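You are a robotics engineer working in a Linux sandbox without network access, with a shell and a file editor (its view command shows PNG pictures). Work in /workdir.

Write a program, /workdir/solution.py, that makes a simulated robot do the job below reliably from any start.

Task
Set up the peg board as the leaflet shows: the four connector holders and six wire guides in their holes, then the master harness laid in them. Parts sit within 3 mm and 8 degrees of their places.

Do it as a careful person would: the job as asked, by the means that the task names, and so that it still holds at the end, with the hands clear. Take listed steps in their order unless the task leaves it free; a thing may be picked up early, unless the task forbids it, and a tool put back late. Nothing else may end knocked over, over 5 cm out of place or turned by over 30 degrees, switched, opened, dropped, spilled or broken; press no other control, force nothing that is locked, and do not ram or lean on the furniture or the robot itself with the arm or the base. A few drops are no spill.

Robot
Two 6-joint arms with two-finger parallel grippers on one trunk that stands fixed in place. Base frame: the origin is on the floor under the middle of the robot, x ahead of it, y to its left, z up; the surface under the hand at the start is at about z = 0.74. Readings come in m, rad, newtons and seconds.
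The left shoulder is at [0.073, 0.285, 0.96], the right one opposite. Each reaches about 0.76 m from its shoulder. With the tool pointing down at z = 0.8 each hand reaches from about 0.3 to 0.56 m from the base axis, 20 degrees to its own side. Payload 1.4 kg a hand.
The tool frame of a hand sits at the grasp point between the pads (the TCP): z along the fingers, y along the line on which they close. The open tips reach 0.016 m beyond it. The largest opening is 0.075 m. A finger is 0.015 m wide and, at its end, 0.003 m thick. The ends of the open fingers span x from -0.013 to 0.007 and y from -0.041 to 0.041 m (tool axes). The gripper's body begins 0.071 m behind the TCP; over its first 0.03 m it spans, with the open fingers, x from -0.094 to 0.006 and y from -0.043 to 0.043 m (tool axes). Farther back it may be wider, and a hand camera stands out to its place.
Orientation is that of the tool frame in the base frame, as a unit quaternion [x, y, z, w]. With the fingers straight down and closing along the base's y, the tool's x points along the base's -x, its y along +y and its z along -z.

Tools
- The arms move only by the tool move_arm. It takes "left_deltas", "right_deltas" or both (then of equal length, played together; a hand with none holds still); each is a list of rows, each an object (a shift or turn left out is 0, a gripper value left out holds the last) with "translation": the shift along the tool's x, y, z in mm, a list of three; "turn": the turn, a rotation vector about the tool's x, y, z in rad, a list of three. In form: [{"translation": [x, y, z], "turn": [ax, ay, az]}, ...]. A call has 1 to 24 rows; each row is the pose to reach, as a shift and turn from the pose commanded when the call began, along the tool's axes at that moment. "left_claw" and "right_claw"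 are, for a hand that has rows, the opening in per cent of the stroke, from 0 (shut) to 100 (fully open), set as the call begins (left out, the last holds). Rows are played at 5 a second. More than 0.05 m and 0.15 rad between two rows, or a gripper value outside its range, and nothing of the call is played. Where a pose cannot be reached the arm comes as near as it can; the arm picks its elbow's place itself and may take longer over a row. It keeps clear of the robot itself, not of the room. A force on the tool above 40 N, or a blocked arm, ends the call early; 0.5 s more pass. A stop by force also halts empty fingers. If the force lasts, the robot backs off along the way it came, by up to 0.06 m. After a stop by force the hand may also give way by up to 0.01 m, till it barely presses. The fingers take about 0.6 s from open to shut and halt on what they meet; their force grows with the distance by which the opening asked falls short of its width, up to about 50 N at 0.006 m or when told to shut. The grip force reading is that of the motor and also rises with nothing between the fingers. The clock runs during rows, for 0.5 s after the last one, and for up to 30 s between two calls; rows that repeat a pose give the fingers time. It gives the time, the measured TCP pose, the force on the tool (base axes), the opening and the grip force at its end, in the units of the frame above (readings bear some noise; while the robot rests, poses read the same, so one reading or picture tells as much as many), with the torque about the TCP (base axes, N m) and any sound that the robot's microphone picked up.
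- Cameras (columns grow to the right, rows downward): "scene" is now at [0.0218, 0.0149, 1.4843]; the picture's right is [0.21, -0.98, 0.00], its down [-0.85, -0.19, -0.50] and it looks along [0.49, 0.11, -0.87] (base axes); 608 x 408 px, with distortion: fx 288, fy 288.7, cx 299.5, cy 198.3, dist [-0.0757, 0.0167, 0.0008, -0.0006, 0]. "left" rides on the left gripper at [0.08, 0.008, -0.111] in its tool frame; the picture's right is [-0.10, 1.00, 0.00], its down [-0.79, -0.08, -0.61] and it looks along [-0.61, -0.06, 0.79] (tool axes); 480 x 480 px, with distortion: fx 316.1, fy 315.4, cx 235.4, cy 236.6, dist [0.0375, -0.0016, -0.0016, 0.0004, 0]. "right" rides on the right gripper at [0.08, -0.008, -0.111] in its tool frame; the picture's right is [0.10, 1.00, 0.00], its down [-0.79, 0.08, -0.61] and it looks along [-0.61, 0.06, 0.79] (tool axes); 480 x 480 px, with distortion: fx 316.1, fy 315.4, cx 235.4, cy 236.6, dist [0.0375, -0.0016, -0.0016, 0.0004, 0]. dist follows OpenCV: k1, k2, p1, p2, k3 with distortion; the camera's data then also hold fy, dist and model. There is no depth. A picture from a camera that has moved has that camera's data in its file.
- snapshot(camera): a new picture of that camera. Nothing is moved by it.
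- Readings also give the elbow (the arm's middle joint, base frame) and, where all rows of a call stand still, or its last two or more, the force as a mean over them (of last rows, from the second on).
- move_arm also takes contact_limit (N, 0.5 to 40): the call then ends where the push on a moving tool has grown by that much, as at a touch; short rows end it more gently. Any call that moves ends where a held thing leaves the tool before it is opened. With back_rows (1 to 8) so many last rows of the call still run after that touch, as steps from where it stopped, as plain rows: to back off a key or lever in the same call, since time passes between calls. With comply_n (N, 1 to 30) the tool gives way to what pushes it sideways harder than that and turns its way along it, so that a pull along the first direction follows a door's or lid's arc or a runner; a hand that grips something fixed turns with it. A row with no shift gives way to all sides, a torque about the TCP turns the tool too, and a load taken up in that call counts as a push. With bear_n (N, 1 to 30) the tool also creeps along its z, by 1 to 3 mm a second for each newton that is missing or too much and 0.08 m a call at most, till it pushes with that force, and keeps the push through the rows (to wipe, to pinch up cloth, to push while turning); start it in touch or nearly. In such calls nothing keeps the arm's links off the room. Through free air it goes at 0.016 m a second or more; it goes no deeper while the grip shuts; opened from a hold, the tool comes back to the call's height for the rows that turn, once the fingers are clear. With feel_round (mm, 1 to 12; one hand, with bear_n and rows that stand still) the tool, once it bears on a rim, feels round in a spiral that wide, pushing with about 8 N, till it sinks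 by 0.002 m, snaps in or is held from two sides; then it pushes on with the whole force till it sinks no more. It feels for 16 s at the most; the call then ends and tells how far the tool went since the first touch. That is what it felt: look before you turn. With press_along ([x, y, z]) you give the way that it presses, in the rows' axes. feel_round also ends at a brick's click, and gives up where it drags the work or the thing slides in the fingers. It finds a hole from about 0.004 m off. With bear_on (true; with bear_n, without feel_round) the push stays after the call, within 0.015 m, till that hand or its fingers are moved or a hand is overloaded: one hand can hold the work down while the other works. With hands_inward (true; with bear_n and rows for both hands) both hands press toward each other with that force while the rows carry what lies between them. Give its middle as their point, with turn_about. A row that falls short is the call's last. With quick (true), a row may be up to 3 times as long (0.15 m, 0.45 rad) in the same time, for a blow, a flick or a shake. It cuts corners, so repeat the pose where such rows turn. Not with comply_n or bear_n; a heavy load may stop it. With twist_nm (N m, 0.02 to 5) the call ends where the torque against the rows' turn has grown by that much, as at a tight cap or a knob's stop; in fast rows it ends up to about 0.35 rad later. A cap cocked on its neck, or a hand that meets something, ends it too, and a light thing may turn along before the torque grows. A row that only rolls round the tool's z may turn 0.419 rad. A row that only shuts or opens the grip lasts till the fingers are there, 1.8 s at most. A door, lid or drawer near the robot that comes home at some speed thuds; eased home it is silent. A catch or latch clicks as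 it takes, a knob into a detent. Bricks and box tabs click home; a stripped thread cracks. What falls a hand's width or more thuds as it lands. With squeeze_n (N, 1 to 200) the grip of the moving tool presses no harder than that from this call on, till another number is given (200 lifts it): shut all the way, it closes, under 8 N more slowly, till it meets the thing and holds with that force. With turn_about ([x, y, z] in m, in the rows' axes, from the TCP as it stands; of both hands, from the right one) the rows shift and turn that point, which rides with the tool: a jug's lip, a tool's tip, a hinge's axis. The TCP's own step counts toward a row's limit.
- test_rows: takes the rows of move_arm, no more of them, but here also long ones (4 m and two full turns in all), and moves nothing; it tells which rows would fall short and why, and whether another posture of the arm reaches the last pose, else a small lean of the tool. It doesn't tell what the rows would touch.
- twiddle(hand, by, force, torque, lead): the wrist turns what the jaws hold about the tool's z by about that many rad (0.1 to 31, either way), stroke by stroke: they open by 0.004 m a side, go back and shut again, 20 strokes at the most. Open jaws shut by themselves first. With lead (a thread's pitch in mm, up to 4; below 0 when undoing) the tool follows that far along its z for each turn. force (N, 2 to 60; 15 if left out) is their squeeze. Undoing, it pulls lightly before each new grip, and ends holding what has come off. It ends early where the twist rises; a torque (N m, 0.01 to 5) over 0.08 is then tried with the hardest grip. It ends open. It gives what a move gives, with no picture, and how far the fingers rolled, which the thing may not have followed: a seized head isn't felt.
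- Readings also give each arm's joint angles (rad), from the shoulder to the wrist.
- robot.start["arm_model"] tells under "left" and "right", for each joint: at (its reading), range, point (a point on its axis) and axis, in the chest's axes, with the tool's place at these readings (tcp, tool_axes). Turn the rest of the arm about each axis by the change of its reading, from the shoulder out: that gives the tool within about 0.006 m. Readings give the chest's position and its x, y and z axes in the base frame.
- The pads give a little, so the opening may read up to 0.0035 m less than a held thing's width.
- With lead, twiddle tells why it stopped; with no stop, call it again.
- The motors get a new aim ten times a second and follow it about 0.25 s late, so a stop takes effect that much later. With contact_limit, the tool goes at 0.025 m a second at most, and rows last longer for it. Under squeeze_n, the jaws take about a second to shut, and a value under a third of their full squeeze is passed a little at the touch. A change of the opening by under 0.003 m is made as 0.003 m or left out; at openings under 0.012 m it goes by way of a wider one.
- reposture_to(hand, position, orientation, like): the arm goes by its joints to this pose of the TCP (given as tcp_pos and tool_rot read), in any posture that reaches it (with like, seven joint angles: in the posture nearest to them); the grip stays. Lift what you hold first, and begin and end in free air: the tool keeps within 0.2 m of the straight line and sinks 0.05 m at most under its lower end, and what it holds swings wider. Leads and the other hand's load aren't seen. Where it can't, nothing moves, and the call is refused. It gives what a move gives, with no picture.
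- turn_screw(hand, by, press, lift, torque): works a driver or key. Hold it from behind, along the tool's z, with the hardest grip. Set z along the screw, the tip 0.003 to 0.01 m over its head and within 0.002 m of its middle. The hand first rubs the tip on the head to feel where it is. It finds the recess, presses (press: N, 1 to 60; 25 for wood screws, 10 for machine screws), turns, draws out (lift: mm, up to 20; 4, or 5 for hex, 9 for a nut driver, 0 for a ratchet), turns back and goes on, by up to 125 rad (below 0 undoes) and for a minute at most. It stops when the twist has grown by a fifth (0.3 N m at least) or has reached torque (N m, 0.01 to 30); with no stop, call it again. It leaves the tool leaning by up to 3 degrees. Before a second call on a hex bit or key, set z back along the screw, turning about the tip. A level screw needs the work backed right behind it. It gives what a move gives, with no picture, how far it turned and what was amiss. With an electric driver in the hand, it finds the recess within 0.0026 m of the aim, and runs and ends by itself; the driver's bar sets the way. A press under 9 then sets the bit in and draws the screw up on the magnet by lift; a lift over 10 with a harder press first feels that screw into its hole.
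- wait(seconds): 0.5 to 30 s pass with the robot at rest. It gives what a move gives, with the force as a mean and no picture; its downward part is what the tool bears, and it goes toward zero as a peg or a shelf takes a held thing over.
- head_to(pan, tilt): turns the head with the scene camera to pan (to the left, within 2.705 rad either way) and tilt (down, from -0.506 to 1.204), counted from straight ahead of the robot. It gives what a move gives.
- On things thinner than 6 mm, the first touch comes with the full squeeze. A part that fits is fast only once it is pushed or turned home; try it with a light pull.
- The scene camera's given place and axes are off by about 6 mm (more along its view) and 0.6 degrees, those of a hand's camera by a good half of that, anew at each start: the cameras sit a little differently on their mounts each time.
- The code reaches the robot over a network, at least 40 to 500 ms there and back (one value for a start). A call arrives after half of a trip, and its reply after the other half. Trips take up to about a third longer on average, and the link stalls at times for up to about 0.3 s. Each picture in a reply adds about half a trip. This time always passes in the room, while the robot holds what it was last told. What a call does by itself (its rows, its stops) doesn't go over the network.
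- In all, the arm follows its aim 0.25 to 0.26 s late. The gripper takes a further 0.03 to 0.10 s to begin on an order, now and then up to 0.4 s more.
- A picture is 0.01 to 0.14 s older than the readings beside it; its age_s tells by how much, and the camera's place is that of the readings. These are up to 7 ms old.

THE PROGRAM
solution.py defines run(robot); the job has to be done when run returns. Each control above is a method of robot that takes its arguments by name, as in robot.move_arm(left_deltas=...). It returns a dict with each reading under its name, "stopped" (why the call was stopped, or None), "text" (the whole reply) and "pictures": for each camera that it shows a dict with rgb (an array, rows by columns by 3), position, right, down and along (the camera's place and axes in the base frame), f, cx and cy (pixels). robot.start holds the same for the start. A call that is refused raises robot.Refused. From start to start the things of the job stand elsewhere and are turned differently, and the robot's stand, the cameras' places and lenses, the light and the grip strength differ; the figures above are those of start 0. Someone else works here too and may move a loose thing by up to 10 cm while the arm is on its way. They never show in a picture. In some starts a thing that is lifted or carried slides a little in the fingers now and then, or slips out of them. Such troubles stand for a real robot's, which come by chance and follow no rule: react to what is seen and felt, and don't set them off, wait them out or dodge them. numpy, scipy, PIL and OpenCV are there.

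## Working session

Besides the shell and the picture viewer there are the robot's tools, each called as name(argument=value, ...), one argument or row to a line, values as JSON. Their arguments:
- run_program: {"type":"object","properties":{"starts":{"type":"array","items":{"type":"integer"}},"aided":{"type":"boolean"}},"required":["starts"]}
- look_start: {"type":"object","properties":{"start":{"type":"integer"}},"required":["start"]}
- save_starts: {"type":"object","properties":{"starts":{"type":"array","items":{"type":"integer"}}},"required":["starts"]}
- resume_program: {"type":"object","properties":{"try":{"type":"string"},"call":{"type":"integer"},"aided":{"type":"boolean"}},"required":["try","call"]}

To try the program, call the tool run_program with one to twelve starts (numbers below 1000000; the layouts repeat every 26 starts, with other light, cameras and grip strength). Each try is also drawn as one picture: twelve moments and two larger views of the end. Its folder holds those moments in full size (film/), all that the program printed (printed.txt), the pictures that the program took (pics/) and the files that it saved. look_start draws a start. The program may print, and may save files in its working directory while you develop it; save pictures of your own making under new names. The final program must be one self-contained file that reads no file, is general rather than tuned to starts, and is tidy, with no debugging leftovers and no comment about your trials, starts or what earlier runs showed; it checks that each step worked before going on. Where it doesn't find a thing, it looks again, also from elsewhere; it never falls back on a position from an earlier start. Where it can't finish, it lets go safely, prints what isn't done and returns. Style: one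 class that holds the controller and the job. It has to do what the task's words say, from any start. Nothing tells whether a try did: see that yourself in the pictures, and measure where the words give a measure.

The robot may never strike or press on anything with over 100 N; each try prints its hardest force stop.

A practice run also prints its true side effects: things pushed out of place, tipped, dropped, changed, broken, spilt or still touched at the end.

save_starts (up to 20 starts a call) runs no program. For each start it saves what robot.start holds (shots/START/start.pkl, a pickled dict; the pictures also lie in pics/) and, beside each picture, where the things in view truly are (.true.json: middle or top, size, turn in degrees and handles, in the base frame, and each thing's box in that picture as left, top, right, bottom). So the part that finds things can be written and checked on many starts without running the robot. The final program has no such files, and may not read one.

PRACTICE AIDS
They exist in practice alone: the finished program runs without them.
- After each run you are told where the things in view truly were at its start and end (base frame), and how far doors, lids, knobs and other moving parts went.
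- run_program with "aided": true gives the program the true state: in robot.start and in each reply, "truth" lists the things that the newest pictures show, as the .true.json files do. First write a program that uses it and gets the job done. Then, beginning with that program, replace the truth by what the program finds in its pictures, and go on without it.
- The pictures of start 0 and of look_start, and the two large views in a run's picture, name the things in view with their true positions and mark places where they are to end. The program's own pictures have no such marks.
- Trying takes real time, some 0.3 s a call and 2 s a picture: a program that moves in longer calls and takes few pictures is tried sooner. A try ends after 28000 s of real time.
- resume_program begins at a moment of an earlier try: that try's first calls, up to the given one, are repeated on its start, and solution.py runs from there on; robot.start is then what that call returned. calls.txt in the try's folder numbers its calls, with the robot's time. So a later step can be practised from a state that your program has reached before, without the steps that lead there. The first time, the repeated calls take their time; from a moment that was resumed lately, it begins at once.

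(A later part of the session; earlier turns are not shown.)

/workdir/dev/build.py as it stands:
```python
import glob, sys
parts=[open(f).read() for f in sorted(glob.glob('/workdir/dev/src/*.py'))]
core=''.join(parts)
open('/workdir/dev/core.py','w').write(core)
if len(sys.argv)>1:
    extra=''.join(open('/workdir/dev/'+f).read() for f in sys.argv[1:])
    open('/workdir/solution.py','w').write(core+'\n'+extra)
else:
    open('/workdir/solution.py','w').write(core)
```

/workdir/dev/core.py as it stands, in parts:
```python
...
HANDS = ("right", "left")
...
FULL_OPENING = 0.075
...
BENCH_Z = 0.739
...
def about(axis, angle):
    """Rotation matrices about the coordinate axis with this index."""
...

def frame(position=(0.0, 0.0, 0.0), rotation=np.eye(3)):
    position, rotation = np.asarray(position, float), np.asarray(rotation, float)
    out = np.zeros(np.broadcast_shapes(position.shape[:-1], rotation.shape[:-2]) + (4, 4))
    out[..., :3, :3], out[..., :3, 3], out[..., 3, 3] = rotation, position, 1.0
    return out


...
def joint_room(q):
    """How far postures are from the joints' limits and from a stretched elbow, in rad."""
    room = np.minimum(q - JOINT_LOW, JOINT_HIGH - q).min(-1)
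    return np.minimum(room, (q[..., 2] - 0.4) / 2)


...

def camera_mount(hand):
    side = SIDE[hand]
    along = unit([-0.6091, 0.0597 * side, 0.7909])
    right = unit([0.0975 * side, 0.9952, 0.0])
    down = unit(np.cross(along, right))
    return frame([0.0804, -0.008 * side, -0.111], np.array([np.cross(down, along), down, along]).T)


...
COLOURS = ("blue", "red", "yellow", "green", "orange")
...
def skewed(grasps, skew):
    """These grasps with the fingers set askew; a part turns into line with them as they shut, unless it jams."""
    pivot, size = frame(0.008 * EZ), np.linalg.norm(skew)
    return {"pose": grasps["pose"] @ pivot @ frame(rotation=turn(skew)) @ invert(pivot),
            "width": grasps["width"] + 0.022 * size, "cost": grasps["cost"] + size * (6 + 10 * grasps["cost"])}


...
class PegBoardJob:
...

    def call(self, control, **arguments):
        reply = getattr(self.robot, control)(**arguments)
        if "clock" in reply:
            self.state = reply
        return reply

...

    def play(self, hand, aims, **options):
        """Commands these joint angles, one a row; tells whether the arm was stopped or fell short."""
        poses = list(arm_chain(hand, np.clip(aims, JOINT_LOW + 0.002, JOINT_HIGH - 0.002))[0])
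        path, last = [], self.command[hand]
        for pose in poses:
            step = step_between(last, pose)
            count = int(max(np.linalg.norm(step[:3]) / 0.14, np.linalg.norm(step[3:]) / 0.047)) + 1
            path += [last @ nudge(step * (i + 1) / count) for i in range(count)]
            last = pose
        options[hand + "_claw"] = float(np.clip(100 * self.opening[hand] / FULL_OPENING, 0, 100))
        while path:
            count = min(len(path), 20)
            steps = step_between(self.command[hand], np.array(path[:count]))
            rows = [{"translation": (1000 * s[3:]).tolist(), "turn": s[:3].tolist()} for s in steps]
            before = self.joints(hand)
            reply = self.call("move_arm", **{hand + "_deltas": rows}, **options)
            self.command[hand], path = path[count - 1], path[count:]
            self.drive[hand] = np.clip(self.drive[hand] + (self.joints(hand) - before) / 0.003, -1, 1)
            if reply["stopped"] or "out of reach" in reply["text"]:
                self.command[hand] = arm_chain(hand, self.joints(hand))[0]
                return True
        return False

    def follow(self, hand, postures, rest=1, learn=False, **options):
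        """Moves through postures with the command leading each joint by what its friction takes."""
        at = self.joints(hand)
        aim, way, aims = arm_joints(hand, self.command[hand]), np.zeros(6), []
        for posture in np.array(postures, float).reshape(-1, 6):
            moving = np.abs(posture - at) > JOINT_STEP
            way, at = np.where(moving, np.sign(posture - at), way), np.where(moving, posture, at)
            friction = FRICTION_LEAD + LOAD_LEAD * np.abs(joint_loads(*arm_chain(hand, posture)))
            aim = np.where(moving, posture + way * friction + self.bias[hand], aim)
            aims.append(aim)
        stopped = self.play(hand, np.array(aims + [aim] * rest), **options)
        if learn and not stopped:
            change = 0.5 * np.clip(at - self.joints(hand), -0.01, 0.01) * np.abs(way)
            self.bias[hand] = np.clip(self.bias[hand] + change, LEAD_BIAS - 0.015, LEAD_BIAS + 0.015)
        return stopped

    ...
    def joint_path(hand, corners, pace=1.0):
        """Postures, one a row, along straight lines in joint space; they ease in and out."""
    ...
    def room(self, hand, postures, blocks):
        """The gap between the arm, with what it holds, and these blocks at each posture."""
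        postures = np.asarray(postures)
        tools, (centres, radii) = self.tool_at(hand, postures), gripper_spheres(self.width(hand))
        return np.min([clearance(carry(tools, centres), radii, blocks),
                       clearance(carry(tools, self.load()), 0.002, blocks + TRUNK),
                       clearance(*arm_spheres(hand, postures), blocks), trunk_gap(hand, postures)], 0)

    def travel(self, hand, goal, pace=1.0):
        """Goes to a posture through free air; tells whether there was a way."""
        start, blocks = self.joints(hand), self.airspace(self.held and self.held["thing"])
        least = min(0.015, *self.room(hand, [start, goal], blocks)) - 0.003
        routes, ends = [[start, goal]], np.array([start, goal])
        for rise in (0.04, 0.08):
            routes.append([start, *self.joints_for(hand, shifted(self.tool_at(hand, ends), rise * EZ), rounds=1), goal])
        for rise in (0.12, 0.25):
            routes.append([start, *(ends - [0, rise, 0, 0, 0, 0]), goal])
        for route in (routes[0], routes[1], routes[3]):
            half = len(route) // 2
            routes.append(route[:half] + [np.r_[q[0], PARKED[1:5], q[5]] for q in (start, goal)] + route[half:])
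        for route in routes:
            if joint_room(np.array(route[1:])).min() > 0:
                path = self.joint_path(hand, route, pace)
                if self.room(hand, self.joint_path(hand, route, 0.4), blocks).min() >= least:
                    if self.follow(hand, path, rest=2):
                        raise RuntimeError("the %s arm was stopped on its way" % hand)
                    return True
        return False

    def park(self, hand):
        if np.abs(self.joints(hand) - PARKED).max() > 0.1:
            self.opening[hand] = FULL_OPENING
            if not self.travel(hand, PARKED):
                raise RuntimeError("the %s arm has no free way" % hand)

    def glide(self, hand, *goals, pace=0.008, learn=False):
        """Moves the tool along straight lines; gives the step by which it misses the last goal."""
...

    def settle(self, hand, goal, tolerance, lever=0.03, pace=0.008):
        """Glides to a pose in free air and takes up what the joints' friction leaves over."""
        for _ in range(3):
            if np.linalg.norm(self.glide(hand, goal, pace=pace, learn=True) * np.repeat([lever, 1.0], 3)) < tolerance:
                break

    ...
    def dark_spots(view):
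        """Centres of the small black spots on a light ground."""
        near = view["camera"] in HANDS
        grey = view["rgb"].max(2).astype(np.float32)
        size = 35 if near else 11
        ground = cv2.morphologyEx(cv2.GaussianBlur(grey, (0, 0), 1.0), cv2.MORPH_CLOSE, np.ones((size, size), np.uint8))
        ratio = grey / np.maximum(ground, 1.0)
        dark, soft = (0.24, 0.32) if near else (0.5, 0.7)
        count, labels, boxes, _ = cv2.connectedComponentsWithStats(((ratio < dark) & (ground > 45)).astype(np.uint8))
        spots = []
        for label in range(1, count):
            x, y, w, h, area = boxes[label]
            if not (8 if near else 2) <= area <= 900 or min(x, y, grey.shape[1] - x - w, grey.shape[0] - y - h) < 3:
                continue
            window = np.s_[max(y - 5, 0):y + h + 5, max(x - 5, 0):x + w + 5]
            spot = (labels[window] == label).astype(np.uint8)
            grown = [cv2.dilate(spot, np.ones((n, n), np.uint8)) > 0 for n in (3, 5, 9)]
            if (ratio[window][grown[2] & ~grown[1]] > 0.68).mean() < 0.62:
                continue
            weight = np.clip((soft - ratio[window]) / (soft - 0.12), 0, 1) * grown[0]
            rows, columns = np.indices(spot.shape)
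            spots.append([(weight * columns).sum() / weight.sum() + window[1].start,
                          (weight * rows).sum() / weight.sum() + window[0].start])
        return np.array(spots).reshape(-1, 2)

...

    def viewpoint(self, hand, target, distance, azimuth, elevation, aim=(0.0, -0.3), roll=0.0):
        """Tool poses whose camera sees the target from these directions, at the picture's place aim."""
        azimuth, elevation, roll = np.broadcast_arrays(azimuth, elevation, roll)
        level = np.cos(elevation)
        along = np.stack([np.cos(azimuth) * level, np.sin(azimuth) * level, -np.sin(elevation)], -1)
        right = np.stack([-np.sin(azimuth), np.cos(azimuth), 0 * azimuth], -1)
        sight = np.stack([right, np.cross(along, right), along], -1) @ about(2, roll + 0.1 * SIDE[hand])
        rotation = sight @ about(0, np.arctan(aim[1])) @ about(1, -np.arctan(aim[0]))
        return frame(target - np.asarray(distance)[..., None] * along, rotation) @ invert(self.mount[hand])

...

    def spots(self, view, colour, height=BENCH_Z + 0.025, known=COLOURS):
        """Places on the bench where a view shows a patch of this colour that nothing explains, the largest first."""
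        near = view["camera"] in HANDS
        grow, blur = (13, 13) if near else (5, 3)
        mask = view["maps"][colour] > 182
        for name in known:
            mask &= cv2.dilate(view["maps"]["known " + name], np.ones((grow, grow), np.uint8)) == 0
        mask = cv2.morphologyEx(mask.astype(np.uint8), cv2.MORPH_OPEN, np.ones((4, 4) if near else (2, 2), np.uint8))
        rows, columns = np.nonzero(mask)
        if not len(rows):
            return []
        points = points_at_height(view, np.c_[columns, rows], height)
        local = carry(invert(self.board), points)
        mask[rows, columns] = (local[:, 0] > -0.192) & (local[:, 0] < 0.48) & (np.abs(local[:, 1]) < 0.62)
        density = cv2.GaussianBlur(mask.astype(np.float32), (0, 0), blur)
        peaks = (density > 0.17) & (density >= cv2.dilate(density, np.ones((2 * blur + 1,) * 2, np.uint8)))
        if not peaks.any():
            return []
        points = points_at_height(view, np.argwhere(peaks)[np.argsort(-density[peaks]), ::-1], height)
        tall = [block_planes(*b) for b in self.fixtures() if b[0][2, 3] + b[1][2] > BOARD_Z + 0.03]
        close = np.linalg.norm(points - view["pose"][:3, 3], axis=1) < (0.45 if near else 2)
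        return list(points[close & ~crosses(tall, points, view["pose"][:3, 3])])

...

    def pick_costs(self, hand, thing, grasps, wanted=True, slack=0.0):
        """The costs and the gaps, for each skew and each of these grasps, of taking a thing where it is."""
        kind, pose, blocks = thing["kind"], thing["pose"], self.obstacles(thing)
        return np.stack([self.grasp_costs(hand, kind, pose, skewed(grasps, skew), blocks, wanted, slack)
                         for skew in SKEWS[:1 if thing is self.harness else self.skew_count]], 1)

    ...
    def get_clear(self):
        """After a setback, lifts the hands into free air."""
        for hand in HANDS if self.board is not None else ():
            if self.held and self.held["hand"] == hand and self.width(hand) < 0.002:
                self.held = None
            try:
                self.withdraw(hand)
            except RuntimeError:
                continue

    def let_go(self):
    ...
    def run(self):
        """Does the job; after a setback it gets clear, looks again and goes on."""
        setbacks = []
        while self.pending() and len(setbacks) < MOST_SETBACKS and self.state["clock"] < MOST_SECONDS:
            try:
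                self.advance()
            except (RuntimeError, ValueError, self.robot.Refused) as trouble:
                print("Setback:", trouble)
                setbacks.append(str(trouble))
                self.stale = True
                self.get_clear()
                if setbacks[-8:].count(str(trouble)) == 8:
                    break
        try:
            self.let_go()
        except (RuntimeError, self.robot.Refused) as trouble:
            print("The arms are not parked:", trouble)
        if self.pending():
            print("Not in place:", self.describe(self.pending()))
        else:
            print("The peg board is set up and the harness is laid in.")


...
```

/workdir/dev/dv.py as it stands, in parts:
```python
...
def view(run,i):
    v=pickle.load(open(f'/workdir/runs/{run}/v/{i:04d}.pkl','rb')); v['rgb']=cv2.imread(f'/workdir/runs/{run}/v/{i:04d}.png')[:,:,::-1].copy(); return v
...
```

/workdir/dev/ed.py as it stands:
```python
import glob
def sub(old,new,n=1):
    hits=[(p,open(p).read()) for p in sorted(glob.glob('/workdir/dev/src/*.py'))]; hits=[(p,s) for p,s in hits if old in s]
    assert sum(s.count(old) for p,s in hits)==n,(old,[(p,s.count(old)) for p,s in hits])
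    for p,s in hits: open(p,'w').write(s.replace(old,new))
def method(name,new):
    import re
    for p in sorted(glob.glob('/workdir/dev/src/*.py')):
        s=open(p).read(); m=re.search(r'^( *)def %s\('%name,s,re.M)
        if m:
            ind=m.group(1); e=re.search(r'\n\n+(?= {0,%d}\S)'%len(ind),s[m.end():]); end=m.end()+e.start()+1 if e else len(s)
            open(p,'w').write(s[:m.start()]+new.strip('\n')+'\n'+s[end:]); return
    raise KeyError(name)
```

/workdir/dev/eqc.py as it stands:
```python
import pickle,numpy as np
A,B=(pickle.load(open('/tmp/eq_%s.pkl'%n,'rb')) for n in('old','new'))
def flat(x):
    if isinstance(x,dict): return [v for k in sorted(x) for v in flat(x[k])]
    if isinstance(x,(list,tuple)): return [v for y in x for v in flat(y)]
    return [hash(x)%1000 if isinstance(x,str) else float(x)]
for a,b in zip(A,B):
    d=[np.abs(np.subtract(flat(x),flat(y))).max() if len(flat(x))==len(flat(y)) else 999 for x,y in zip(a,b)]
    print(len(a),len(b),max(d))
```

```bash
cd /workdir/dev; export OMP_NUM_THREADS=1 OPENBLAS_NUM_THREADS=1; cat > tidy2.py <<'EOF'
from ed import *
import glob,re
sub('''def frame(position=(0.0, 0.0, 0.0), rotation=np.eye(3)):
''','''def frame(position=(0.0, 0.0, 0.0), rotation=np.eye(3)):
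    """Poses as 4 by 4 matrices."""
''')
sub('''def camera_mount(hand):
''','''def camera_mount(hand):
    """The hand camera's pose in the tool's frame, as it is built."""
''')
sub('''    def call(self, control, **arguments):
''','''    def call(self, control, **arguments):
        """Calls a control of the robot and keeps its readings."""
''')
sub('''    def park(self, hand):
''','''    def park(self, hand):
        """Folds an arm out of the way of the other one and of the scene camera."""
''')
sub('def follow(self, hand, postures, rest=1, learn=False, **options):','def follow(self, hand, postures, rest=1, learn=False):')
sub('self.play(hand, np.array(aims + [aim] * rest), **options)','self.play(hand, np.array(aims + [aim] * rest))')
sub('def play(self, hand, aims, **options):','def play(self, hand, aims):')
sub('''        options[hand + "_claw"] = float(np.clip(100 * self.opening[hand] / FULL_OPENING, 0, 100))
''','''        claw = float(np.clip(100 * self.opening[hand] / FULL_OPENING, 0, 100))
''')
sub('''**{hand + "_deltas": rows}, **options)''','''**{hand + "_deltas": rows, hand + "_claw": claw})''')
sub('def travel(self, hand, goal, pace=1.0):','def travel(self, hand, goal):')
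sub('''            if joint_room(np.array(route[1:])).min() > 0:
                path = self.joint_path(hand, route, pace)
                if self.room(hand, self.joint_path(hand, route, 0.4), blocks).min() >= least:
                    if self.follow(hand, path, rest=2):
                        raise RuntimeError("the %s arm was stopped on its way" % hand)
                    return True
''','''            reachable = joint_room(np.array(route[1:])).min() > 0
            if reachable and self.room(hand, self.joint_path(hand, route, 0.4), blocks).min() >= least:
                if self.follow(hand, self.joint_path(hand, route), rest=2):
                    raise RuntimeError("the %s arm was stopped on its way" % hand)
                return True
''')
sub('def settle(self, hand, goal, tolerance, lever=0.03, pace=0.008):','def settle(self, hand, goal, tolerance, lever=0.03):')
sub('self.glide(hand, goal, pace=pace, learn=True) * np','self.glide(hand, goal, learn=True) * np')
sub('''azimuth, elevation, aim=(0.0, -0.3), roll=0.0):
        """Tool poses whose camera sees the target from these directions, at the picture's place aim."""''',
'''azimuth, elevation, roll=0.0):
        """Tool poses whose camera sees the target from these directions, clear of the fingers in the picture."""''')
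sub('''        rotation = sight @ about(0, np.arctan(aim[1])) @ about(1, -np.arctan(aim[0]))
''','''        rotation = sight @ about(0, np.arctan(-0.3))
''')
sub('def spots(self, view, colour, height=BENCH_Z + 0.025, known=COLOURS):','def spots(self, view, colour):')
sub('''        near = view["camera"] in HANDS
        grow, blur''','''        near, height = view["camera"] in HANDS, BENCH_Z + 0.025
        grow, blur''')
sub('        for name in known:\n','        for name in COLOURS:\n')
sub('def pick_costs(self, hand, thing, grasps, wanted=True, slack=0.0):','def pick_costs(self, hand, thing, grasps, wanted=True):')
sub('skewed(grasps, skew), blocks, wanted, slack)','skewed(grasps, skew), blocks, wanted)')
for f in glob.glob('src/*.py'):
    s=open(f).read(); open(f,'w').write(re.sub(r'\btrials\b','guesses',s))
sub('except (RuntimeError, ValueError, self.robot.Refused) as trouble:','except (RuntimeError, ValueError, IndexError, cv2.error, self.robot.Refused) as trouble:')
sub('''            except RuntimeError:
                continue
''','''            except (RuntimeError, self.robot.Refused) as trouble:
                print("The %s hand is not clear: %s" % (hand, trouble))
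''')
EOF
python3 tidy2.py && python3 build.py && python3 lint.py | grep -E "undefined|globals"; awk 'length>120 {print FNR": "$0}' core.py; python3 eq.py core.py /tmp/eq_new.pkl; python3 eqc.py; sed -n '/the job$/,$p' core.py | tail -125
```

```text
unused globals ['filling', 'run', 'spins']
undefined attrs set() unused attrs {'__init__', 'run'}
021_start38 791 eof
021_start52 847 done
021_start44 947 done
021_start39 748 done
947 947 0.0
791 791 0.0
847 847 0.0
748 748 0.0
        if thing["pose"] is None:
            raise RuntimeError("%s is not where it seemed to be" % self.describe([thing]))

    def inspect(self):
        """Looks from close by whether each part sits in its hole, the right way round."""
        views = self.survey([middle(part["kind"], part["pose"]) for part in self.parts], 2.0)
        for part in self.parts:
            near = self.views_of(middle(part["kind"], part["pose"]), views)
            for view in near:
                self.mark_known(view, part)
            if len(near) >= 2:
                pose, share, lead = self.fit_sides(part, part["pose"], near)
                if share < 0.4 or lead > 0.06:
                    self.note(part, pose if share >= 0.4 else None)
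        self.inspected, self.stale = True, any(part["pose"] is None for part in self.parts)

    def cheapest(self, things, goals, depths):
        """The first move, as thing, hand, grasp and target, of the cheapest plan for any of these things; or None."""
        best = np.inf, None
        for most in depths:
            for thing in things:
                cost, move = self.plan(thing, goals(thing), most)
                if move and cost + 0.5 * len(thing["failed"]) < best[0]:
                    best = cost + 0.5 * len(thing["failed"]), (thing, *move)
            if best[0] < 3.5 * most:
                break
        return best[1]

    def next_move(self):
        """The next move in the leaflet's order: holders, guides, harness. A part in the way is put aside first."""
        pending = self.pending()
        if len(pending) > 1:
            pending = [thing for thing in pending if thing is not self.harness]
        ready = [thing for thing in pending if thing["pose"] is not None and thing["moves"] < 10]
        for kind in dict.fromkeys(thing["kind"] for thing in pending):
            due = [thing for thing in ready if thing["kind"] == kind]
            others = [thing for thing in ready
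                      if thing["kind"] != kind and lowest(thing["kind"], thing["pose"]) < BENCH_Z + 0.004
                      and any(np.linalg.norm(thing["pose"][:3, 3] - blocked["pose"][:3, 3]) < 0.1 for blocked in due)]
            for effort in EFFORTS:
                self.least_room, self.skew_count = effort
                move = (self.cheapest(due, lambda thing: list(self.goals(thing).values()), (1, 3))
                        or self.cheapest(others, self.spare_holes, (1, 2)))
                if move:
                    return move
        for thing in ready:
            thing.update(rough=True, failed=[])
        raise RuntimeError("no way was found for " + self.describe(pending))

    @staticmethod
    def describe(things):
        return ", ".join("the %s %s" % (thing["colour"], thing["kind"]) for thing in things)

    def advance(self):
        """Does the next step of the job."""
        seated = all(part["seat"] is not None for part in self.parts)
        rough = [thing for thing in (self.things if seated else self.parts)
                 if thing["rough"] and thing["pose"] is not None]
        if len(self.calibrated) < len(HANDS):
            self.prepare()
        elif self.held:
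            self.put()
        elif self.stale:
            self.take_stock()
        elif seated and not self.inspected and self.harness["moves"] == 0:
            self.inspect()
        elif rough:
            self.measure(rough[0])
        else:
            self.take(*self.next_move())

    def get_clear(self):
        """After a setback, lifts the hands into free air."""
        for hand in HANDS if self.board is not None else ():
            if self.held and self.held["hand"] == hand and self.width(hand) < 0.002:
                self.held = None
            try:
                self.withdraw(hand)
            except (RuntimeError, self.robot.Refused) as trouble:
                print("The %s hand is not clear: %s" % (hand, trouble))

    def let_go(self):
        """Sets down what is still held, right below the hand, and parks the arms."""
        if self.held:
            hand = self.held["hand"]
            tool, blocks = self.tool(hand), self.obstacles()
            points = np.vstack([gripper_spheres(self.width(hand))[0], self.load()])
            drops = np.arange(0.0, 0.3, 0.002)
            free = clearance(carry(shifted(tool, -drops[:, None] * EZ), points), 0.0, blocks) > 0
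            self.glide(hand, shifted(tool, -drops[free.argmin()] * EZ), pace=0.005)
            self.set_opening(hand, self.width(hand) + 2 * FINGER_GAPS[0])
            self.held = None
            self.withdraw(hand)
        for hand in HANDS if self.board is not None else ():
            self.park(hand)

    def pending(self):
        """The things that are not yet where the leaflet wants them."""
        return [thing for thing in self.things if thing["seat"] is None]

    def run(self):
        """Does the job; after a setback it gets clear, looks again and goes on."""
        setbacks = []
        while self.pending() and len(setbacks) < MOST_SETBACKS and self.state["clock"] < MOST_SECONDS:
            try:
                self.advance()
            except (RuntimeError, ValueError, IndexError, cv2.error, self.robot.Refused) as trouble:
                print("Setback:", trouble)
                setbacks.append(str(trouble))
                self.stale = True
                self.get_clear()
                if setbacks[-8:].count(str(trouble)) == 8:
                    break
        try:
            self.let_go()
        except (RuntimeError, self.robot.Refused) as trouble:
            print("The arms are not parked:", trouble)
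        if self.pending():
            print("Not in place:", self.describe(self.pending()))
        else:
            print("The peg board is set up and the harness is laid in.")


def run(robot):
    PegBoardJob(robot).run()
```

```bash
cd /workdir; cmp solution.py dev/core.py && echo same; grep -c -E "Spy|Tape|Drop|pickle|open\(" solution.py; cp solution.py dev/final_v1.py
```

```text
same
0
```

run_program(
  starts=[20,21,22,23,24,25,57,59,60,62,63,66],
  aided=false,
)

```text
start 20: the program ran to its end; ended at 1524 s after 734 calls; force stops 0; side effects: none; picture: runs/022_start20/film.png
truly, at the start (base frame, m): wire guide middle [0.471, -0.458, 0.754], turned 162.0 degrees; wire guide middle [0.424, -0.445, 0.768], turned -82.0 degrees; wire guide middle [0.57, -0.096, 0.748], turned -5.0 degrees; wire guide middle [0.557, -0.182, 0.754], turned -94.0 degrees; wire guide middle [0.35, -0.499, 0.768], turned -124.0 degrees; wire guide middle [0.615, -0.288, 0.768], turned 70.0 degrees; connector holder middle [0.255, -0.473, 0.761], turned 43.0 degrees; connector holder middle [0.582, -0.217, 0.761], turned -46.0 degrees; connector holder middle [0.21, -0.21, 0.761], turned -101.0 degrees; connector holder middle [0.585, -0.478, 0.761], turned 131.0 degrees; master harness middle [0.384, 0.317, 0.748], turned 163.0 degrees; wire spool middle [0.27, -0.735, 0.77], turned 0.0 degrees; peg stand middle [0.385, -0.33, 0.75], turned -90.0 degrees
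truly, at the end (base frame, m): wire guide middle [0.43, 0.025, 0.775], turned 0.0 degrees; wire guide middle [0.38, -0.025, 0.775], turned 90.0 degrees; wire guide middle [0.38, 0.075, 0.775], turned 90.0 degrees; wire guide middle [0.33, -0.075, 0.775], turned -180.0 degrees; wire guide middle [0.38, -0.125, 0.775], turned -90.0 degrees; wire guide middle [0.28, -0.125, 0.775], turned -89.0 degrees; connector holder middle [0.38, 0.127, 0.768], turned -90.0 degrees; connector holder middle [0.482, 0.025, 0.768], turned -180.0 degrees; connector holder middle [0.38, -0.177, 0.768], turned 90.0 degrees; connector holder middle [0.28, -0.177, 0.768], turned 92.0 degrees; master harness middle [0.381, -0.024, 0.783], turned -90.0 degrees; parts bin middle [0.29, 0.725, 0.777], turned -178.0 degrees; wire spool middle [0.27, -0.735, 0.77], turned 0.0 degrees; peg stand middle [0.385, -0.33, 0.75], turned -90.0 degrees
The peg board is set up and the harness is laid in.

start 21: the program ran to its end; ended at 929 s after 588 calls; force stops 0; side effects: none; picture: runs/022_start21/film.png
truly, at the start (base frame, m): wire guide middle [0.58, -0.275, 0.768], turned 140.0 degrees; wire guide middle [0.581, -0.477, 0.768], turned 102.0 degrees; wire guide middle [0.481, -0.536, 0.768], turned -23.0 degrees; wire guide middle [0.281, -0.211, 0.768], turned 44.0 degrees; wire guide middle [0.272, -0.268, 0.768], turned -6.0 degrees; wire guide middle [0.265, -0.383, 0.768], turned -7.0 degrees; connector holder middle [0.666, -0.483, 0.761], turned -23.0 degrees; connector holder middle [0.399, -0.286, 0.757], turned -86.0 degrees; connector holder middle [0.323, -0.284, 0.757], turned 2.0 degrees; connector holder middle [0.351, -0.5, 0.761], turned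 -76.0 degrees; master harness middle [0.412, 0.323, 0.748], turned -82.0 degrees; peg stand middle [0.435, -0.38, 0.75], turned -90.0 degrees
truly, at the end (base frame, m): wire guide middle [0.48, -0.025, 0.775], turned -180.0 degrees; wire guide middle [0.38, -0.125, 0.775], turned -179.0 degrees; wire guide middle [0.43, 0.025, 0.775], turned 90.0 degrees; wire guide middle [0.33, -0.175, 0.775], turned 90.0 degrees; wire guide middle [0.43, -0.075, 0.775], turned 90.0 degrees; wire guide middle [0.43, -0.175, 0.775], turned 90.0 degrees; connector holder middle [0.43, 0.077, 0.768], turned -90.0 degrees; connector holder middle [0.532, -0.025, 0.768], turned 180.0 degrees; connector holder middle [0.43, -0.227, 0.768], turned 90.0 degrees; connector holder middle [0.33, -0.227, 0.768], turned 90.0 degrees; master harness middle [0.431, -0.075, 0.783], turned -90.0 degrees; parts bin middle [0.34, 0.675, 0.777], turned -178.0 degrees; wire spool middle [0.32, -0.785, 0.77], turned 0.0 degrees; peg stand middle [0.435, -0.38, 0.75], turned -90.0 degrees
The peg board is set up and the harness is laid in.

start 22: the program ran to its end; ended at 973 s after 612 calls; force stops 0; side effects: none; picture: runs/022_start22/film.png
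truly, at the start (base frame, m): wire guide middle [0.266, -0.202, 0.768], turned 152.0 degrees; wire guide middle [0.456, -0.37, 0.768], turned 124.0 degrees; wire guide middle [0.702, -0.521, 0.768], turned 160.0 degrees; wire guide middle [0.421, -0.588, 0.768], turned -99.0 degrees; wire guide middle [0.51, -0.594, 0.768], turned -37.0 degrees; wire guide middle [0.65, -0.575, 0.768], turned -131.0 degrees; connector holder middle [0.381, -0.637, 0.761], turned -103.0 degrees; connector holder middle [0.629, -0.302, 0.761], turned -51.0 degrees; connector holder middle [0.374, -0.379, 0.757], turned 90.0 degrees; connector holder middle [0.542, -0.386, 0.757], turned -168.0 degrees; master harness middle [0.486, 0.218, 0.748], turned 18.0 degrees; peg stand middle [0.435, -0.48, 0.75], turned -90.0 degrees
truly, at the end (base frame, m): wire guide middle [0.43, -0.075, 0.775], turned -90.0 degrees; wire guide middle [0.43, -0.175, 0.775], turned 90.0 degrees; wire guide middle [0.48, -0.125, 0.775], turned 180.0 degrees; wire guide middle [0.43, -0.275, 0.775], turned 90.0 degrees; wire guide middle [0.33, -0.275, 0.775], turned 90.0 degrees; wire guide middle [0.38, -0.225, 0.775], turned 0.0 degrees; connector holder middle [0.43, -0.023, 0.768], turned -90.0 degrees; connector holder middle [0.532, -0.125, 0.768], turned -180.0 degrees; connector holder middle [0.43, -0.327, 0.768], turned 90.0 degrees; connector holder middle [0.33, -0.327, 0.768], turned 90.0 degrees; master harness middle [0.432, -0.175, 0.783], turned -90.0 degrees; parts bin middle [0.34, 0.575, 0.777], turned -178.0 degrees; peg stand middle [0.435, -0.48, 0.75], turned -90.0 degrees
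The peg board is set up and the harness is laid in.

start 23: the program ran to its end; ended at 1066 s after 652 calls; force stops 0; side effects: none; picture: runs/022_start23/film.png
truly, at the start (base frame, m): wire guide middle [0.252, -0.331, 0.748], turned 3.0 degrees; wire guide middle [0.353, -0.326, 0.768], turned -54.0 degrees; wire guide middle [0.55, -0.306, 0.768], turned 27.0 degrees; wire guide middle [0.221, -0.427, 0.768], turned -164.0 degrees; wire guide middle [0.29, -0.559, 0.768], turned 49.0 degrees; wire guide middle [0.232, -0.189, 0.768], turned -58.0 degrees; connector holder middle [0.508, -0.335, 0.757], turned -158.0 degrees; connector holder middle [0.609, -0.423, 0.761], turned 17.0 degrees; connector holder middle [0.483, -0.578, 0.761], turned 13.0 degrees; connector holder middle [0.214, -0.283, 0.761], turned -117.0 degrees; master harness middle [0.415, 0.275, 0.748], turned -102.0 degrees; peg stand middle [0.385, -0.43, 0.75], turned -90.0 degrees
truly, at the end (base frame, m): wire guide middle [0.252, -0.331, 0.748], turned 3.0 degrees; wire guide middle [0.38, -0.025, 0.775], turned 91.0 degrees; wire guide middle [0.43, -0.075, 0.775], turned 0.0 degrees; wire guide middle [0.38, -0.125, 0.775], turned -89.0 degrees; wire guide middle [0.38, -0.225, 0.775], turned 90.0 degrees; wire guide middle [0.28, -0.225, 0.775], turned -90.0 degrees; connector holder middle [0.38, 0.027, 0.768], turned -90.0 degrees; connector holder middle [0.482, -0.075, 0.768], turned 180.0 degrees; connector holder middle [0.38, -0.277, 0.768], turned 90.0 degrees; connector holder middle [0.28, -0.277, 0.768], turned 90.0 degrees; master harness middle [0.415, 0.275, 0.748], turned -102.0 degrees; parts bin middle [0.29, 0.625, 0.777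], turned -178.0 degrees; peg stand middle [0.385, -0.43, 0.75], turned -90.0 degrees; wire spool middle [0.27, -0.835, 0.77], turned 0.0 degrees
Setback: the yellow holder is not where it was
Setback: the yellow holder is not where it was
Setback: no way was found for the orange guide
Setback: the orange guide is not where it seemed to be
Setback: no way was found for the orange guide
Setback: the orange guide is not where it seemed to be
Setback: no way was found for the orange guide
Setback: the orange guide is not where it seemed to be
Setback: no way was found for the orange guide
Setback: the orange guide is not where it seemed to be
Setback: no way was found for the orange guide
Setback: the orange guide is not where it seemed to be
Setback: no way was found for the orange guide
Setback: the orange guide is not where it seemed to be
Setback: no way was found for the orange guide
Setback: the orange guide is not where it seemed to be
Setback: no way was found for the orange guide
Setback: the orange guide is not where it seemed to be
Setback: no way was found for the orange guide
Setback: the orange guide is not where it seemed to be
Setback: no way was found for the orange guide
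Setback: the orange guide is not where it seemed to be
Setback: no way was found for the orange guide
Setback: the orange guide is not where it seemed to be
Setback: no way was found for the orange guide
Setback: the orange guide is not where it seemed to be
Setback: no way was found for the orange guide
Setback: the orange guide is not where it seemed to be
Setback: no way was found for the orange guide
Setback: the orange guide is not where it seemed to be
Not in place: the orange guide, the master harness

start 24: the program ran to its end; ended at 76 s after 37 calls; force stops 0; side effects: none; picture: runs/022_start24/film.png
truly, at the start (base frame, m): wire guide middle [0.401, -0.608, 0.768], turned -162.0 degrees; wire guide middle [0.417, -0.326, 0.756], turned -90.0 degrees; wire guide middle [0.571, -0.212, 0.768], turned -14.0 degrees; wire guide middle [0.22, -0.375, 0.768], turned -71.0 degrees; wire guide middle [0.609, -0.451, 0.768], turned 168.0 degrees; wire guide middle [0.558, -0.264, 0.768], turned -168.0 degrees; connector holder middle [0.213, -0.22, 0.761], turned -109.0 degrees; connector holder middle [0.293, -0.328, 0.757], turned -8.0 degrees; connector holder middle [0.47, -0.602, 0.761], turned 4.0 degrees; connector holder middle [0.33, -0.536, 0.757], turned -31.0 degrees; master harness middle [0.456, 0.276, 0.748], turned 165.0 degrees; peg stand middle [0.385, -0.43, 0.75], turned -90.0 degrees
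truly, at the end (base frame, m): wire guide middle [0.401, -0.608, 0.768], turned -162.0 degrees; wire guide middle [0.417, -0.326, 0.756], turned -90.0 degrees; wire guide middle [0.571, -0.212, 0.768], turned -14.0 degrees; wire guide middle [0.609, -0.451, 0.768], turned 168.0 degrees; wire guide middle [0.558, -0.264, 0.768], turned -168.0 degrees; connector holder middle [0.213, -0.22, 0.761], turned -109.0 degrees; connector holder middle [0.47, -0.602, 0.761], turned 4.0 degrees; connector holder middle [0.33, -0.536, 0.757], turned -31.0 degrees; master harness middle [0.456, 0.276, 0.748], turned 165.0 degrees; parts bin middle [0.29, 0.625, 0.777], turned -178.0 degrees; peg stand middle [0.385, -0.43, 0.75], turned -90.0 degrees
Setback: the right arm has no free way
Setback: the right arm has no free way
Setback: the right arm has no free way
Setback: the right arm has no free way
Setback: the right arm has no free way
Setback: the right arm has no free way
Setback: the right arm has no free way
Setback: the right arm has no free way
The arms are not parked: the right arm has no free way
Not in place: the blue holder, the red holder, the yellow holder, the green holder, the orange guide, the orange guide, the orange guide, the orange guide, the orange guide, the orange guide, the master harness

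start 25: the program ran to its end; ended at 917 s after 567 calls; force stops 0; side effects: none; picture: runs/022_start25/film.png
truly, at the start (base frame, m): wire guide middle [0.464, -0.567, 0.768], turned -133.0 degrees; wire guide middle [0.296, -0.511, 0.768], turned -23.0 degrees; wire guide middle [0.596, -0.267, 0.768], turned -113.0 degrees; wire guide middle [0.247, -0.224, 0.754], turned 95.0 degrees; wire guide middle [0.545, -0.272, 0.768], turned 15.0 degrees; wire guide middle [0.598, -0.044, 0.768], turned -61.0 degrees; connector holder middle [0.406, -0.281, 0.757], turned -180.0 degrees; connector holder middle [0.547, -0.49, 0.761], turned 120.0 degrees; connector holder middle [0.745, -0.414, 0.761], turned -105.0 degrees; connector holder middle [0.646, -0.362, 0.761], turned -55.0 degrees; master harness middle [0.436, 0.234, 0.748], turned -2.0 degrees; peg stand middle [0.435, -0.38, 0.75], turned -90.0 degrees
truly, at the end (base frame, m): wire guide middle [0.43, -0.175, 0.775], turned 90.0 degrees; wire guide middle [0.43, -0.075, 0.775], turned 90.0 degrees; wire guide middle [0.33, -0.175, 0.775], turned 90.0 degrees; wire guide middle [0.38, -0.125, 0.775], turned 0.0 degrees; wire guide middle [0.43, 0.025, 0.775], turned 90.0 degrees; wire guide middle [0.48, -0.025, 0.775], turned 0.0 degrees; connector holder middle [0.43, 0.077, 0.768], turned -91.0 degrees; connector holder middle [0.532, -0.025, 0.768], turned -180.0 degrees; connector holder middle [0.43, -0.227, 0.768], turned 90.0 degrees; connector holder middle [0.33, -0.227, 0.768], turned 90.0 degrees; master harness middle [0.43, -0.076, 0.783], turned -90.0 degrees; parts bin middle [0.34, 0.675, 0.777], turned -178.0 degrees; wire spool middle [0.32,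 -0.785, 0.77], turned 0.0 degrees; peg stand middle [0.435, -0.38, 0.75], turned -90.0 degrees
Setback: the red holder is not where it was
The peg board is set up and the harness is laid in.

start 57: the program ran to its end; ended at 840 s after 546 calls; force stops 0; side effects: none; picture: runs/022_start57/film.png
truly, at the start (base frame, m): wire guide middle [0.276, -0.364, 0.768], turned -158.0 degrees; wire guide middle [0.268, -0.478, 0.768], turned -48.0 degrees; wire guide middle [0.272, -0.209, 0.768], turned -159.0 degrees; wire guide middle [0.389, -0.589, 0.768], turned 78.0 degrees; wire guide middle [0.697, -0.483, 0.768], turned -81.0 degrees; wire guide middle [0.424, -0.642, 0.768], turned -108.0 degrees; connector holder middle [0.624, -0.362, 0.761], turned 90.0 degrees; connector holder middle [0.447, -0.584, 0.761], turned 14.0 degrees; connector holder middle [0.541, -0.666, 0.761], turned -88.0 degrees; connector holder middle [0.673, -0.433, 0.761], turned 44.0 degrees; master harness middle [0.411, 0.233, 0.748], turned -101.0 degrees; peg stand middle [0.435, -0.48, 0.75], turned -90.0 degrees
truly, at the end (base frame, m): wire guide middle [0.33, -0.275, 0.775], turned -90.0 degrees; wire guide middle [0.43, -0.075, 0.775], turned 90.0 degrees; wire guide middle [0.43, -0.275, 0.775], turned 90.0 degrees; wire guide middle [0.43, -0.175, 0.775], turned 90.0 degrees; wire guide middle [0.38, -0.225, 0.775], turned 0.0 degrees; wire guide middle [0.48, -0.125, 0.775], turned 0.0 degrees; connector holder middle [0.43, -0.023, 0.768], turned -90.0 degrees; connector holder middle [0.532, -0.125, 0.768], turned -180.0 degrees; connector holder middle [0.43, -0.327, 0.768], turned 90.0 degrees; connector holder middle [0.33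, -0.327, 0.768], turned 91.0 degrees; master harness middle [0.432, -0.174, 0.783], turned -90.0 degrees; parts bin middle [0.34, 0.575, 0.777], turned -178.0 degrees; peg stand middle [0.435, -0.48, 0.75], turned -90.0 degrees
The peg board is set up and the harness is laid in.

start 59: the program ran to its end; ended at 966 s after 579 calls; force stops 0; side effects: none; picture: runs/022_start59/film.png
truly, at the start (base frame, m): wire guide middle [0.281, -0.508, 0.768], turned 124.0 degrees; wire guide middle [0.236, -0.433, 0.768], turned 98.0 degrees; wire guide middle [0.571, -0.191, 0.768], turned 59.0 degrees; wire guide middle [0.516, -0.441, 0.768], turned -144.0 degrees; wire guide middle [0.36, -0.231, 0.76], turned 0.0 degrees; wire guide middle [0.227, -0.221, 0.768], turned 0.0 degrees; connector holder middle [0.337, -0.451, 0.757], turned 1.0 degrees; connector holder middle [0.565, 0.076, 0.761], turned 15.0 degrees; connector holder middle [0.431, -0.492, 0.761], turned 73.0 degrees; connector holder middle [0.35, -0.503, 0.757], turned 168.0 degrees; master harness middle [0.439, 0.403, 0.748], turned -161.0 degrees; wire spool middle [0.27, -0.735, 0.77], turned 0.0 degrees; peg stand middle [0.385, -0.33, 0.75], turned -90.0 degrees
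truly, at the end (base frame, m): wire guide middle [0.38, -0.025, 0.775], turned -90.0 degrees; wire guide middle [0.28, -0.125, 0.775], turned -90.0 degrees; wire guide middle [0.38, 0.075, 0.775], turned 90.0 degrees; wire guide middle [0.38, -0.125, 0.775], turned -90.0 degrees; wire guide middle [0.43, 0.025, 0.775], turned -180.0 degrees; wire guide middle [0.33, -0.075, 0.775], turned 0.0 degrees; connector holder middle [0.38, 0.127, 0.768], turned -89.0 degrees; connector holder middle [0.482, 0.025, 0.768], turned 180.0 degrees; connector holder middle [0.38, -0.177, 0.768], turned 90.0 degrees; connector holder middle [0.28, -0.177, 0.768], turned 90.0 degrees; master harness middle [0.381, -0.026, 0.783], turned -90.0 degrees; parts bin middle [0.29, 0.725, 0.777], turned -178.0 degrees; wire spool middle [0.27, -0.735, 0.77], turned 0.0 degrees; peg stand middle [0.385, -0.33, 0.75], turned -90.0 degrees
The peg board is set up and the harness is laid in.

start 60: the program ran to its end; ended at 974 s after 547 calls; force stops 0; side effects: none; picture: runs/022_start60/film.png
truly, at the start (base frame, m): wire guide middle [0.245, -0.227, 0.748], turned 172.0 degrees; wire guide middle [0.652, -0.39, 0.768], turned 179.0 degrees; wire guide middle [0.543, -0.625, 0.768], turned -48.0 degrees; wire guide middle [0.618, -0.316, 0.768], turned -21.0 degrees; wire guide middle [0.447, -0.612, 0.768], turned -69.0 degrees; wire guide middle [0.373, -0.371, 0.768], turned 6.0 degrees; connector holder middle [0.254, -0.419, 0.757], turned -25.0 degrees; connector holder middle [0.272, -0.336, 0.761], turned 102.0 degrees; connector holder middle [0.723, -0.474, 0.761], turned 146.0 degrees; connector holder middle [0.538, -0.373, 0.761],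 turned -178.0 degrees; master harness middle [0.422, 0.218, 0.748], turned -40.0 degrees; peg stand middle [0.435, -0.48, 0.75], turned -90.0 degrees
truly, at the end (base frame, m): wire guide middle [0.38, -0.225, 0.775], turned 180.0 degrees; wire guide middle [0.48, -0.125, 0.775], turned -180.0 degrees; wire guide middle [0.33, -0.275, 0.775], turned 90.0 degrees; wire guide middle [0.43, -0.275, 0.775], turned 90.0 degrees; wire guide middle [0.43, -0.175, 0.775], turned 90.0 degrees; wire guide middle [0.43, -0.075, 0.775], turned 90.0 degrees; connector holder middle [0.43, -0.023, 0.768], turned -90.0 degrees; connector holder middle [0.532, -0.125, 0.768], turned -180.0 degrees; connector holder middle [0.43, -0.327, 0.768], turned 90.0 degrees; connector holder middle [0.33, -0.327, 0.768], turned 90.0 degrees; master harness middle [0.432, -0.176, 0.783], turned -90.0 degrees; parts bin middle [0.34, 0.575, 0.777], turned -178.0 degrees; peg stand middle [0.435, -0.48, 0.75], turned -90.0 degrees
The peg board is set up and the harness is laid in.

start 62: the program ran to its end; ended at 886 s after 530 calls; force stops 0; side effects: none; picture: runs/022_start62/film.png
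truly, at the start (base frame, m): wire guide middle [0.354, -0.451, 0.768], turned -33.0 degrees; wire guide middle [0.568, -0.239, 0.768], turned 117.0 degrees; wire guide middle [0.634, -0.193, 0.768], turned -88.0 degrees; wire guide middle [0.62, -0.081, 0.768], turned -19.0 degrees; wire guide middle [0.408, -0.433, 0.768], turned 113.0 degrees; wire guide middle [0.704, -0.333, 0.768], turned -109.0 degrees; connector holder middle [0.55, -0.478, 0.761], turned -21.0 degrees; connector holder middle [0.422, -0.227, 0.757], turned -178.0 degrees; connector holder middle [0.633, -0.307, 0.761], turned 129.0 degrees; connector holder middle [0.437, -0.488, 0.761], turned 153.0 degrees; master harness middle [0.445, 0.373, 0.748], turned 41.0 degrees; peg stand middle [0.435, -0.33, 0.75], turned -90.0 degrees
truly, at the end (base frame, m): wire guide middle [0.43, -0.025, 0.775], turned 90.0 degrees; wire guide middle [0.33, -0.125, 0.775], turned 90.0 degrees; wire guide middle [0.48, 0.025, 0.775], turned 0.0 degrees; wire guide middle [0.43, 0.075, 0.775], turned 90.0 degrees; wire guide middle [0.43, -0.125, 0.775], turned -90.0 degrees; wire guide middle [0.38, -0.075, 0.775], turned 0.0 degrees; connector holder middle [0.43, 0.127, 0.768], turned -90.0 degrees; connector holder middle [0.532, 0.025, 0.768], turned -180.0 degrees; connector holder middle [0.43, -0.177, 0.768], turned 90.0 degrees; connector holder middle [0.33, -0.177, 0.768], turned 90.0 degrees; master harness middle [0.432, -0.026, 0.783], turned -90.0 degrees; wire spool middle [0.32, -0.735, 0.77], turned 0.0 degrees; peg stand middle [0.435, -0.33, 0.75], turned -90.0 degrees
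The peg board is set up and the harness is laid in.

start 63: the program ran to its end; ended at 1175 s after 717 calls; force stops 0; side effects: none; picture: runs/022_start63/film.png
truly, at the start (base frame, m): wire guide middle [0.452, -0.5, 0.768], turned 167.0 degrees; wire guide middle [0.237, -0.261, 0.768], turned -165.0 degrees; wire guide middle [0.449, -0.244, 0.768], turned 131.0 degrees; wire guide middle [0.477, -0.48, 0.748], turned -56.0 degrees; wire guide middle [0.603, -0.145, 0.768], turned -13.0 degrees; wire guide middle [0.24, -0.477, 0.768], turned -61.0 degrees; connector holder middle [0.379, -0.466, 0.757], turned 13.0 degrees; connector holder middle [0.351, -0.244, 0.758], turned 92.0 degrees; connector holder middle [0.576, -0.218, 0.761], turned -116.0 degrees; connector holder middle [0.502, -0.246, 0.758], turned -86.0 degrees; master harness middle [0.419, 0.344, 0.748], turned 113.0 degrees; peg stand middle [0.43, -0.35, 0.75], turned -91.0 degrees
truly, at the end (base frame, m): wire guide middle [0.38, -0.025, 0.775], turned -90.0 degrees; wire guide middle [0.33, -0.075, 0.775], turned -180.0 degrees; wire guide middle [0.28, -0.125, 0.775], turned -90.0 degrees; wire guide middle [0.43, 0.025, 0.775], turned 180.0 degrees; wire guide middle [0.38, 0.075, 0.775], turned 90.0 degrees; wire guide middle [0.38, -0.125, 0.775], turned 90.0 degrees; connector holder middle [0.38, 0.127, 0.768], turned -90.0 degrees; connector holder middle [0.482, 0.025, 0.768], turned 180.0 degrees; connector holder middle [0.38, -0.177, 0.768], turned 90.0 degrees; connector holder middle [0.28, -0.177, 0.768], turned 90.0 degrees; master harness middle [0.38, -0.026, 0.783], turned -90.0 degrees; wire spool middle [0.27, -0.735, 0.77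], turned 0.0 degrees; parts bin middle [0.29, 0.725, 0.777], turned -178.0 degrees; peg stand middle [0.43, -0.35, 0.75], turned -91.0 degrees
The peg board is set up and the harness is laid in.

start 66: the program ran to its end; ended at 1075 s after 586 calls; force stops 0; side effects: none; picture: runs/022_start66/film.png
truly, at the start (base frame, m): wire guide middle [0.463, -0.232, 0.755], turned 90.0 degrees; wire guide middle [0.606, -0.206, 0.768], turned 13.0 degrees; wire guide middle [0.294, -0.47, 0.768], turned -121.0 degrees; wire guide middle [0.653, -0.322, 0.768], turned 95.0 degrees; wire guide middle [0.605, -0.327, 0.768], turned -160.0 degrees; connector holder middle [0.216, -0.204, 0.761], turned 177.0 degrees; connector holder middle [0.559, -0.065, 0.761], turned -165.0 degrees; connector holder middle [0.553, -0.205, 0.761], turned -159.0 degrees; connector holder middle [0.204, -0.327, 0.758], turned -152.0 degrees; master harness middle [0.41, 0.381, 0.748], turned -109.0 degrees; peg stand middle [0.385, -0.33, 0.75], turned -90.0 degrees
truly, at the end (base frame, m): wire guide middle [0.33, -0.075, 0.775], turned 0.0 degrees; wire guide middle [0.28, -0.125, 0.775], turned 90.0 degrees; wire guide middle [0.38, -0.025, 0.775], turned 90.0 degrees; wire guide middle [0.38, 0.075, 0.775], turned 90.0 degrees; wire guide middle [0.43, 0.025, 0.775], turned -180.0 degrees; wire guide middle [0.38, -0.125, 0.775], turned -90.0 degrees; connector holder middle [0.38, 0.127, 0.768], turned -90.0 degrees; connector holder middle [0.482, 0.025, 0.768], turned 180.0 degrees; connector holder middle [0.38, -0.177, 0.768], turned 90.0 degrees; connector holder middle [0.28, -0.177, 0.768], turned 90.0 degrees; master harness middle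 [0.381, -0.024, 0.783], turned -90.0 degrees; parts bin middle [0.29, 0.725, 0.777], turned -178.0 degrees; wire spool middle [0.27, -0.735, 0.77], turned 0.0 degrees; peg stand middle [0.385, -0.33, 0.75], turned -90.0 degrees
Setback: the red holder is not where it was
The peg board is set up and the harness is laid in.
```

```bash
cd /workdir/runs; ls 022_start24 022_start24/pics 022_start24/film; cut -c1-150 022_start24/calls.txt | tail -40; ls 022_start23/pics | wc -l; ls 022_start23/pics | tail -30 | tr '\n' ' '
```

```text
022_start24:
calls.txt
film
film.png
pics
printed.txt
solution.py

022_start24/film:
00_0s.png
01_10s.png
02_13s.png
03_13s.png
04_19s.png
05_28s.png
06_44s.png
07_51s.png
08_58s.png
09_66s.png
10_74s.png
11_76s.png

022_start24/pics:
000_left.json
000_left.png
000_right.json
000_right.png
000_scene.json
000_scene.png
009_scene.json
009_scene.png
010_scene.json
010_scene.png
014_left.json
014_left.png
016_left.json
016_left.png
019_left.json
019_left.png
021_left.json
021_left.png
024_left.json
024_left.png
028_left.json
028_left.png
032_left.json
032_left.png
037_right.json
037_right.png
040_right.json
040_right.png
042_right.json
042_right.png
046_right.json
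046_right.png
1 0.8 s reposture_to
2 4.2 s move_arm
3 5.0 s reposture_to
4 9.6 s move_arm
5 10.7 s move_arm
6 11.8 s head_to
7 12.9 s wait
8 13.0 s snapshot
9 13.4 s snapshot
10 18.9 s move_arm
11 19.9 s move_arm
12 20.0 s snapshot
13 23.6 s move_arm
14 23.7 s snapshot
15 27.6 s move_arm
16 27.7 s snapshot
17 32.5 s move_arm
18 32.5 s snapshot
19 36.3 s move_arm
20 36.4 s snapshot
21 41.2 s move_arm
22 43.8 s move_arm
23 43.9 s snapshot
24 48.6 s move_arm
25 51.2 s move_arm
26 51.3 s snapshot
27 56.1 s move_arm
28 58.0 s move_arm
29 62.2 s move_arm
30 62.3 s snapshot
31 66.0 s move_arm
32 66.1 s snapshot
33 69.6 s move_arm
34 69.7 s snapshot
35 74.5 s move_arm
36 75.7 s move_arm
37 75.7 s snapshot
394
658_right.json 658_right.png 660_right.json 660_right.png 664_scene.json 664_scene.png 667_scene.json 667_scene.png 669_right.json 669_right.png 671_right.json 671_right.png 674_right.json 674_right.png 676_right.json 676_right.png 681_scene.json 681_scene.png 684_scene.json 684_scene.png 687_right.json 687_right.png 689_right.json 689_right.png 692_right.json 692_right.png 694_right.json 694_right.png 698_scene.json 698_scene.png 
```

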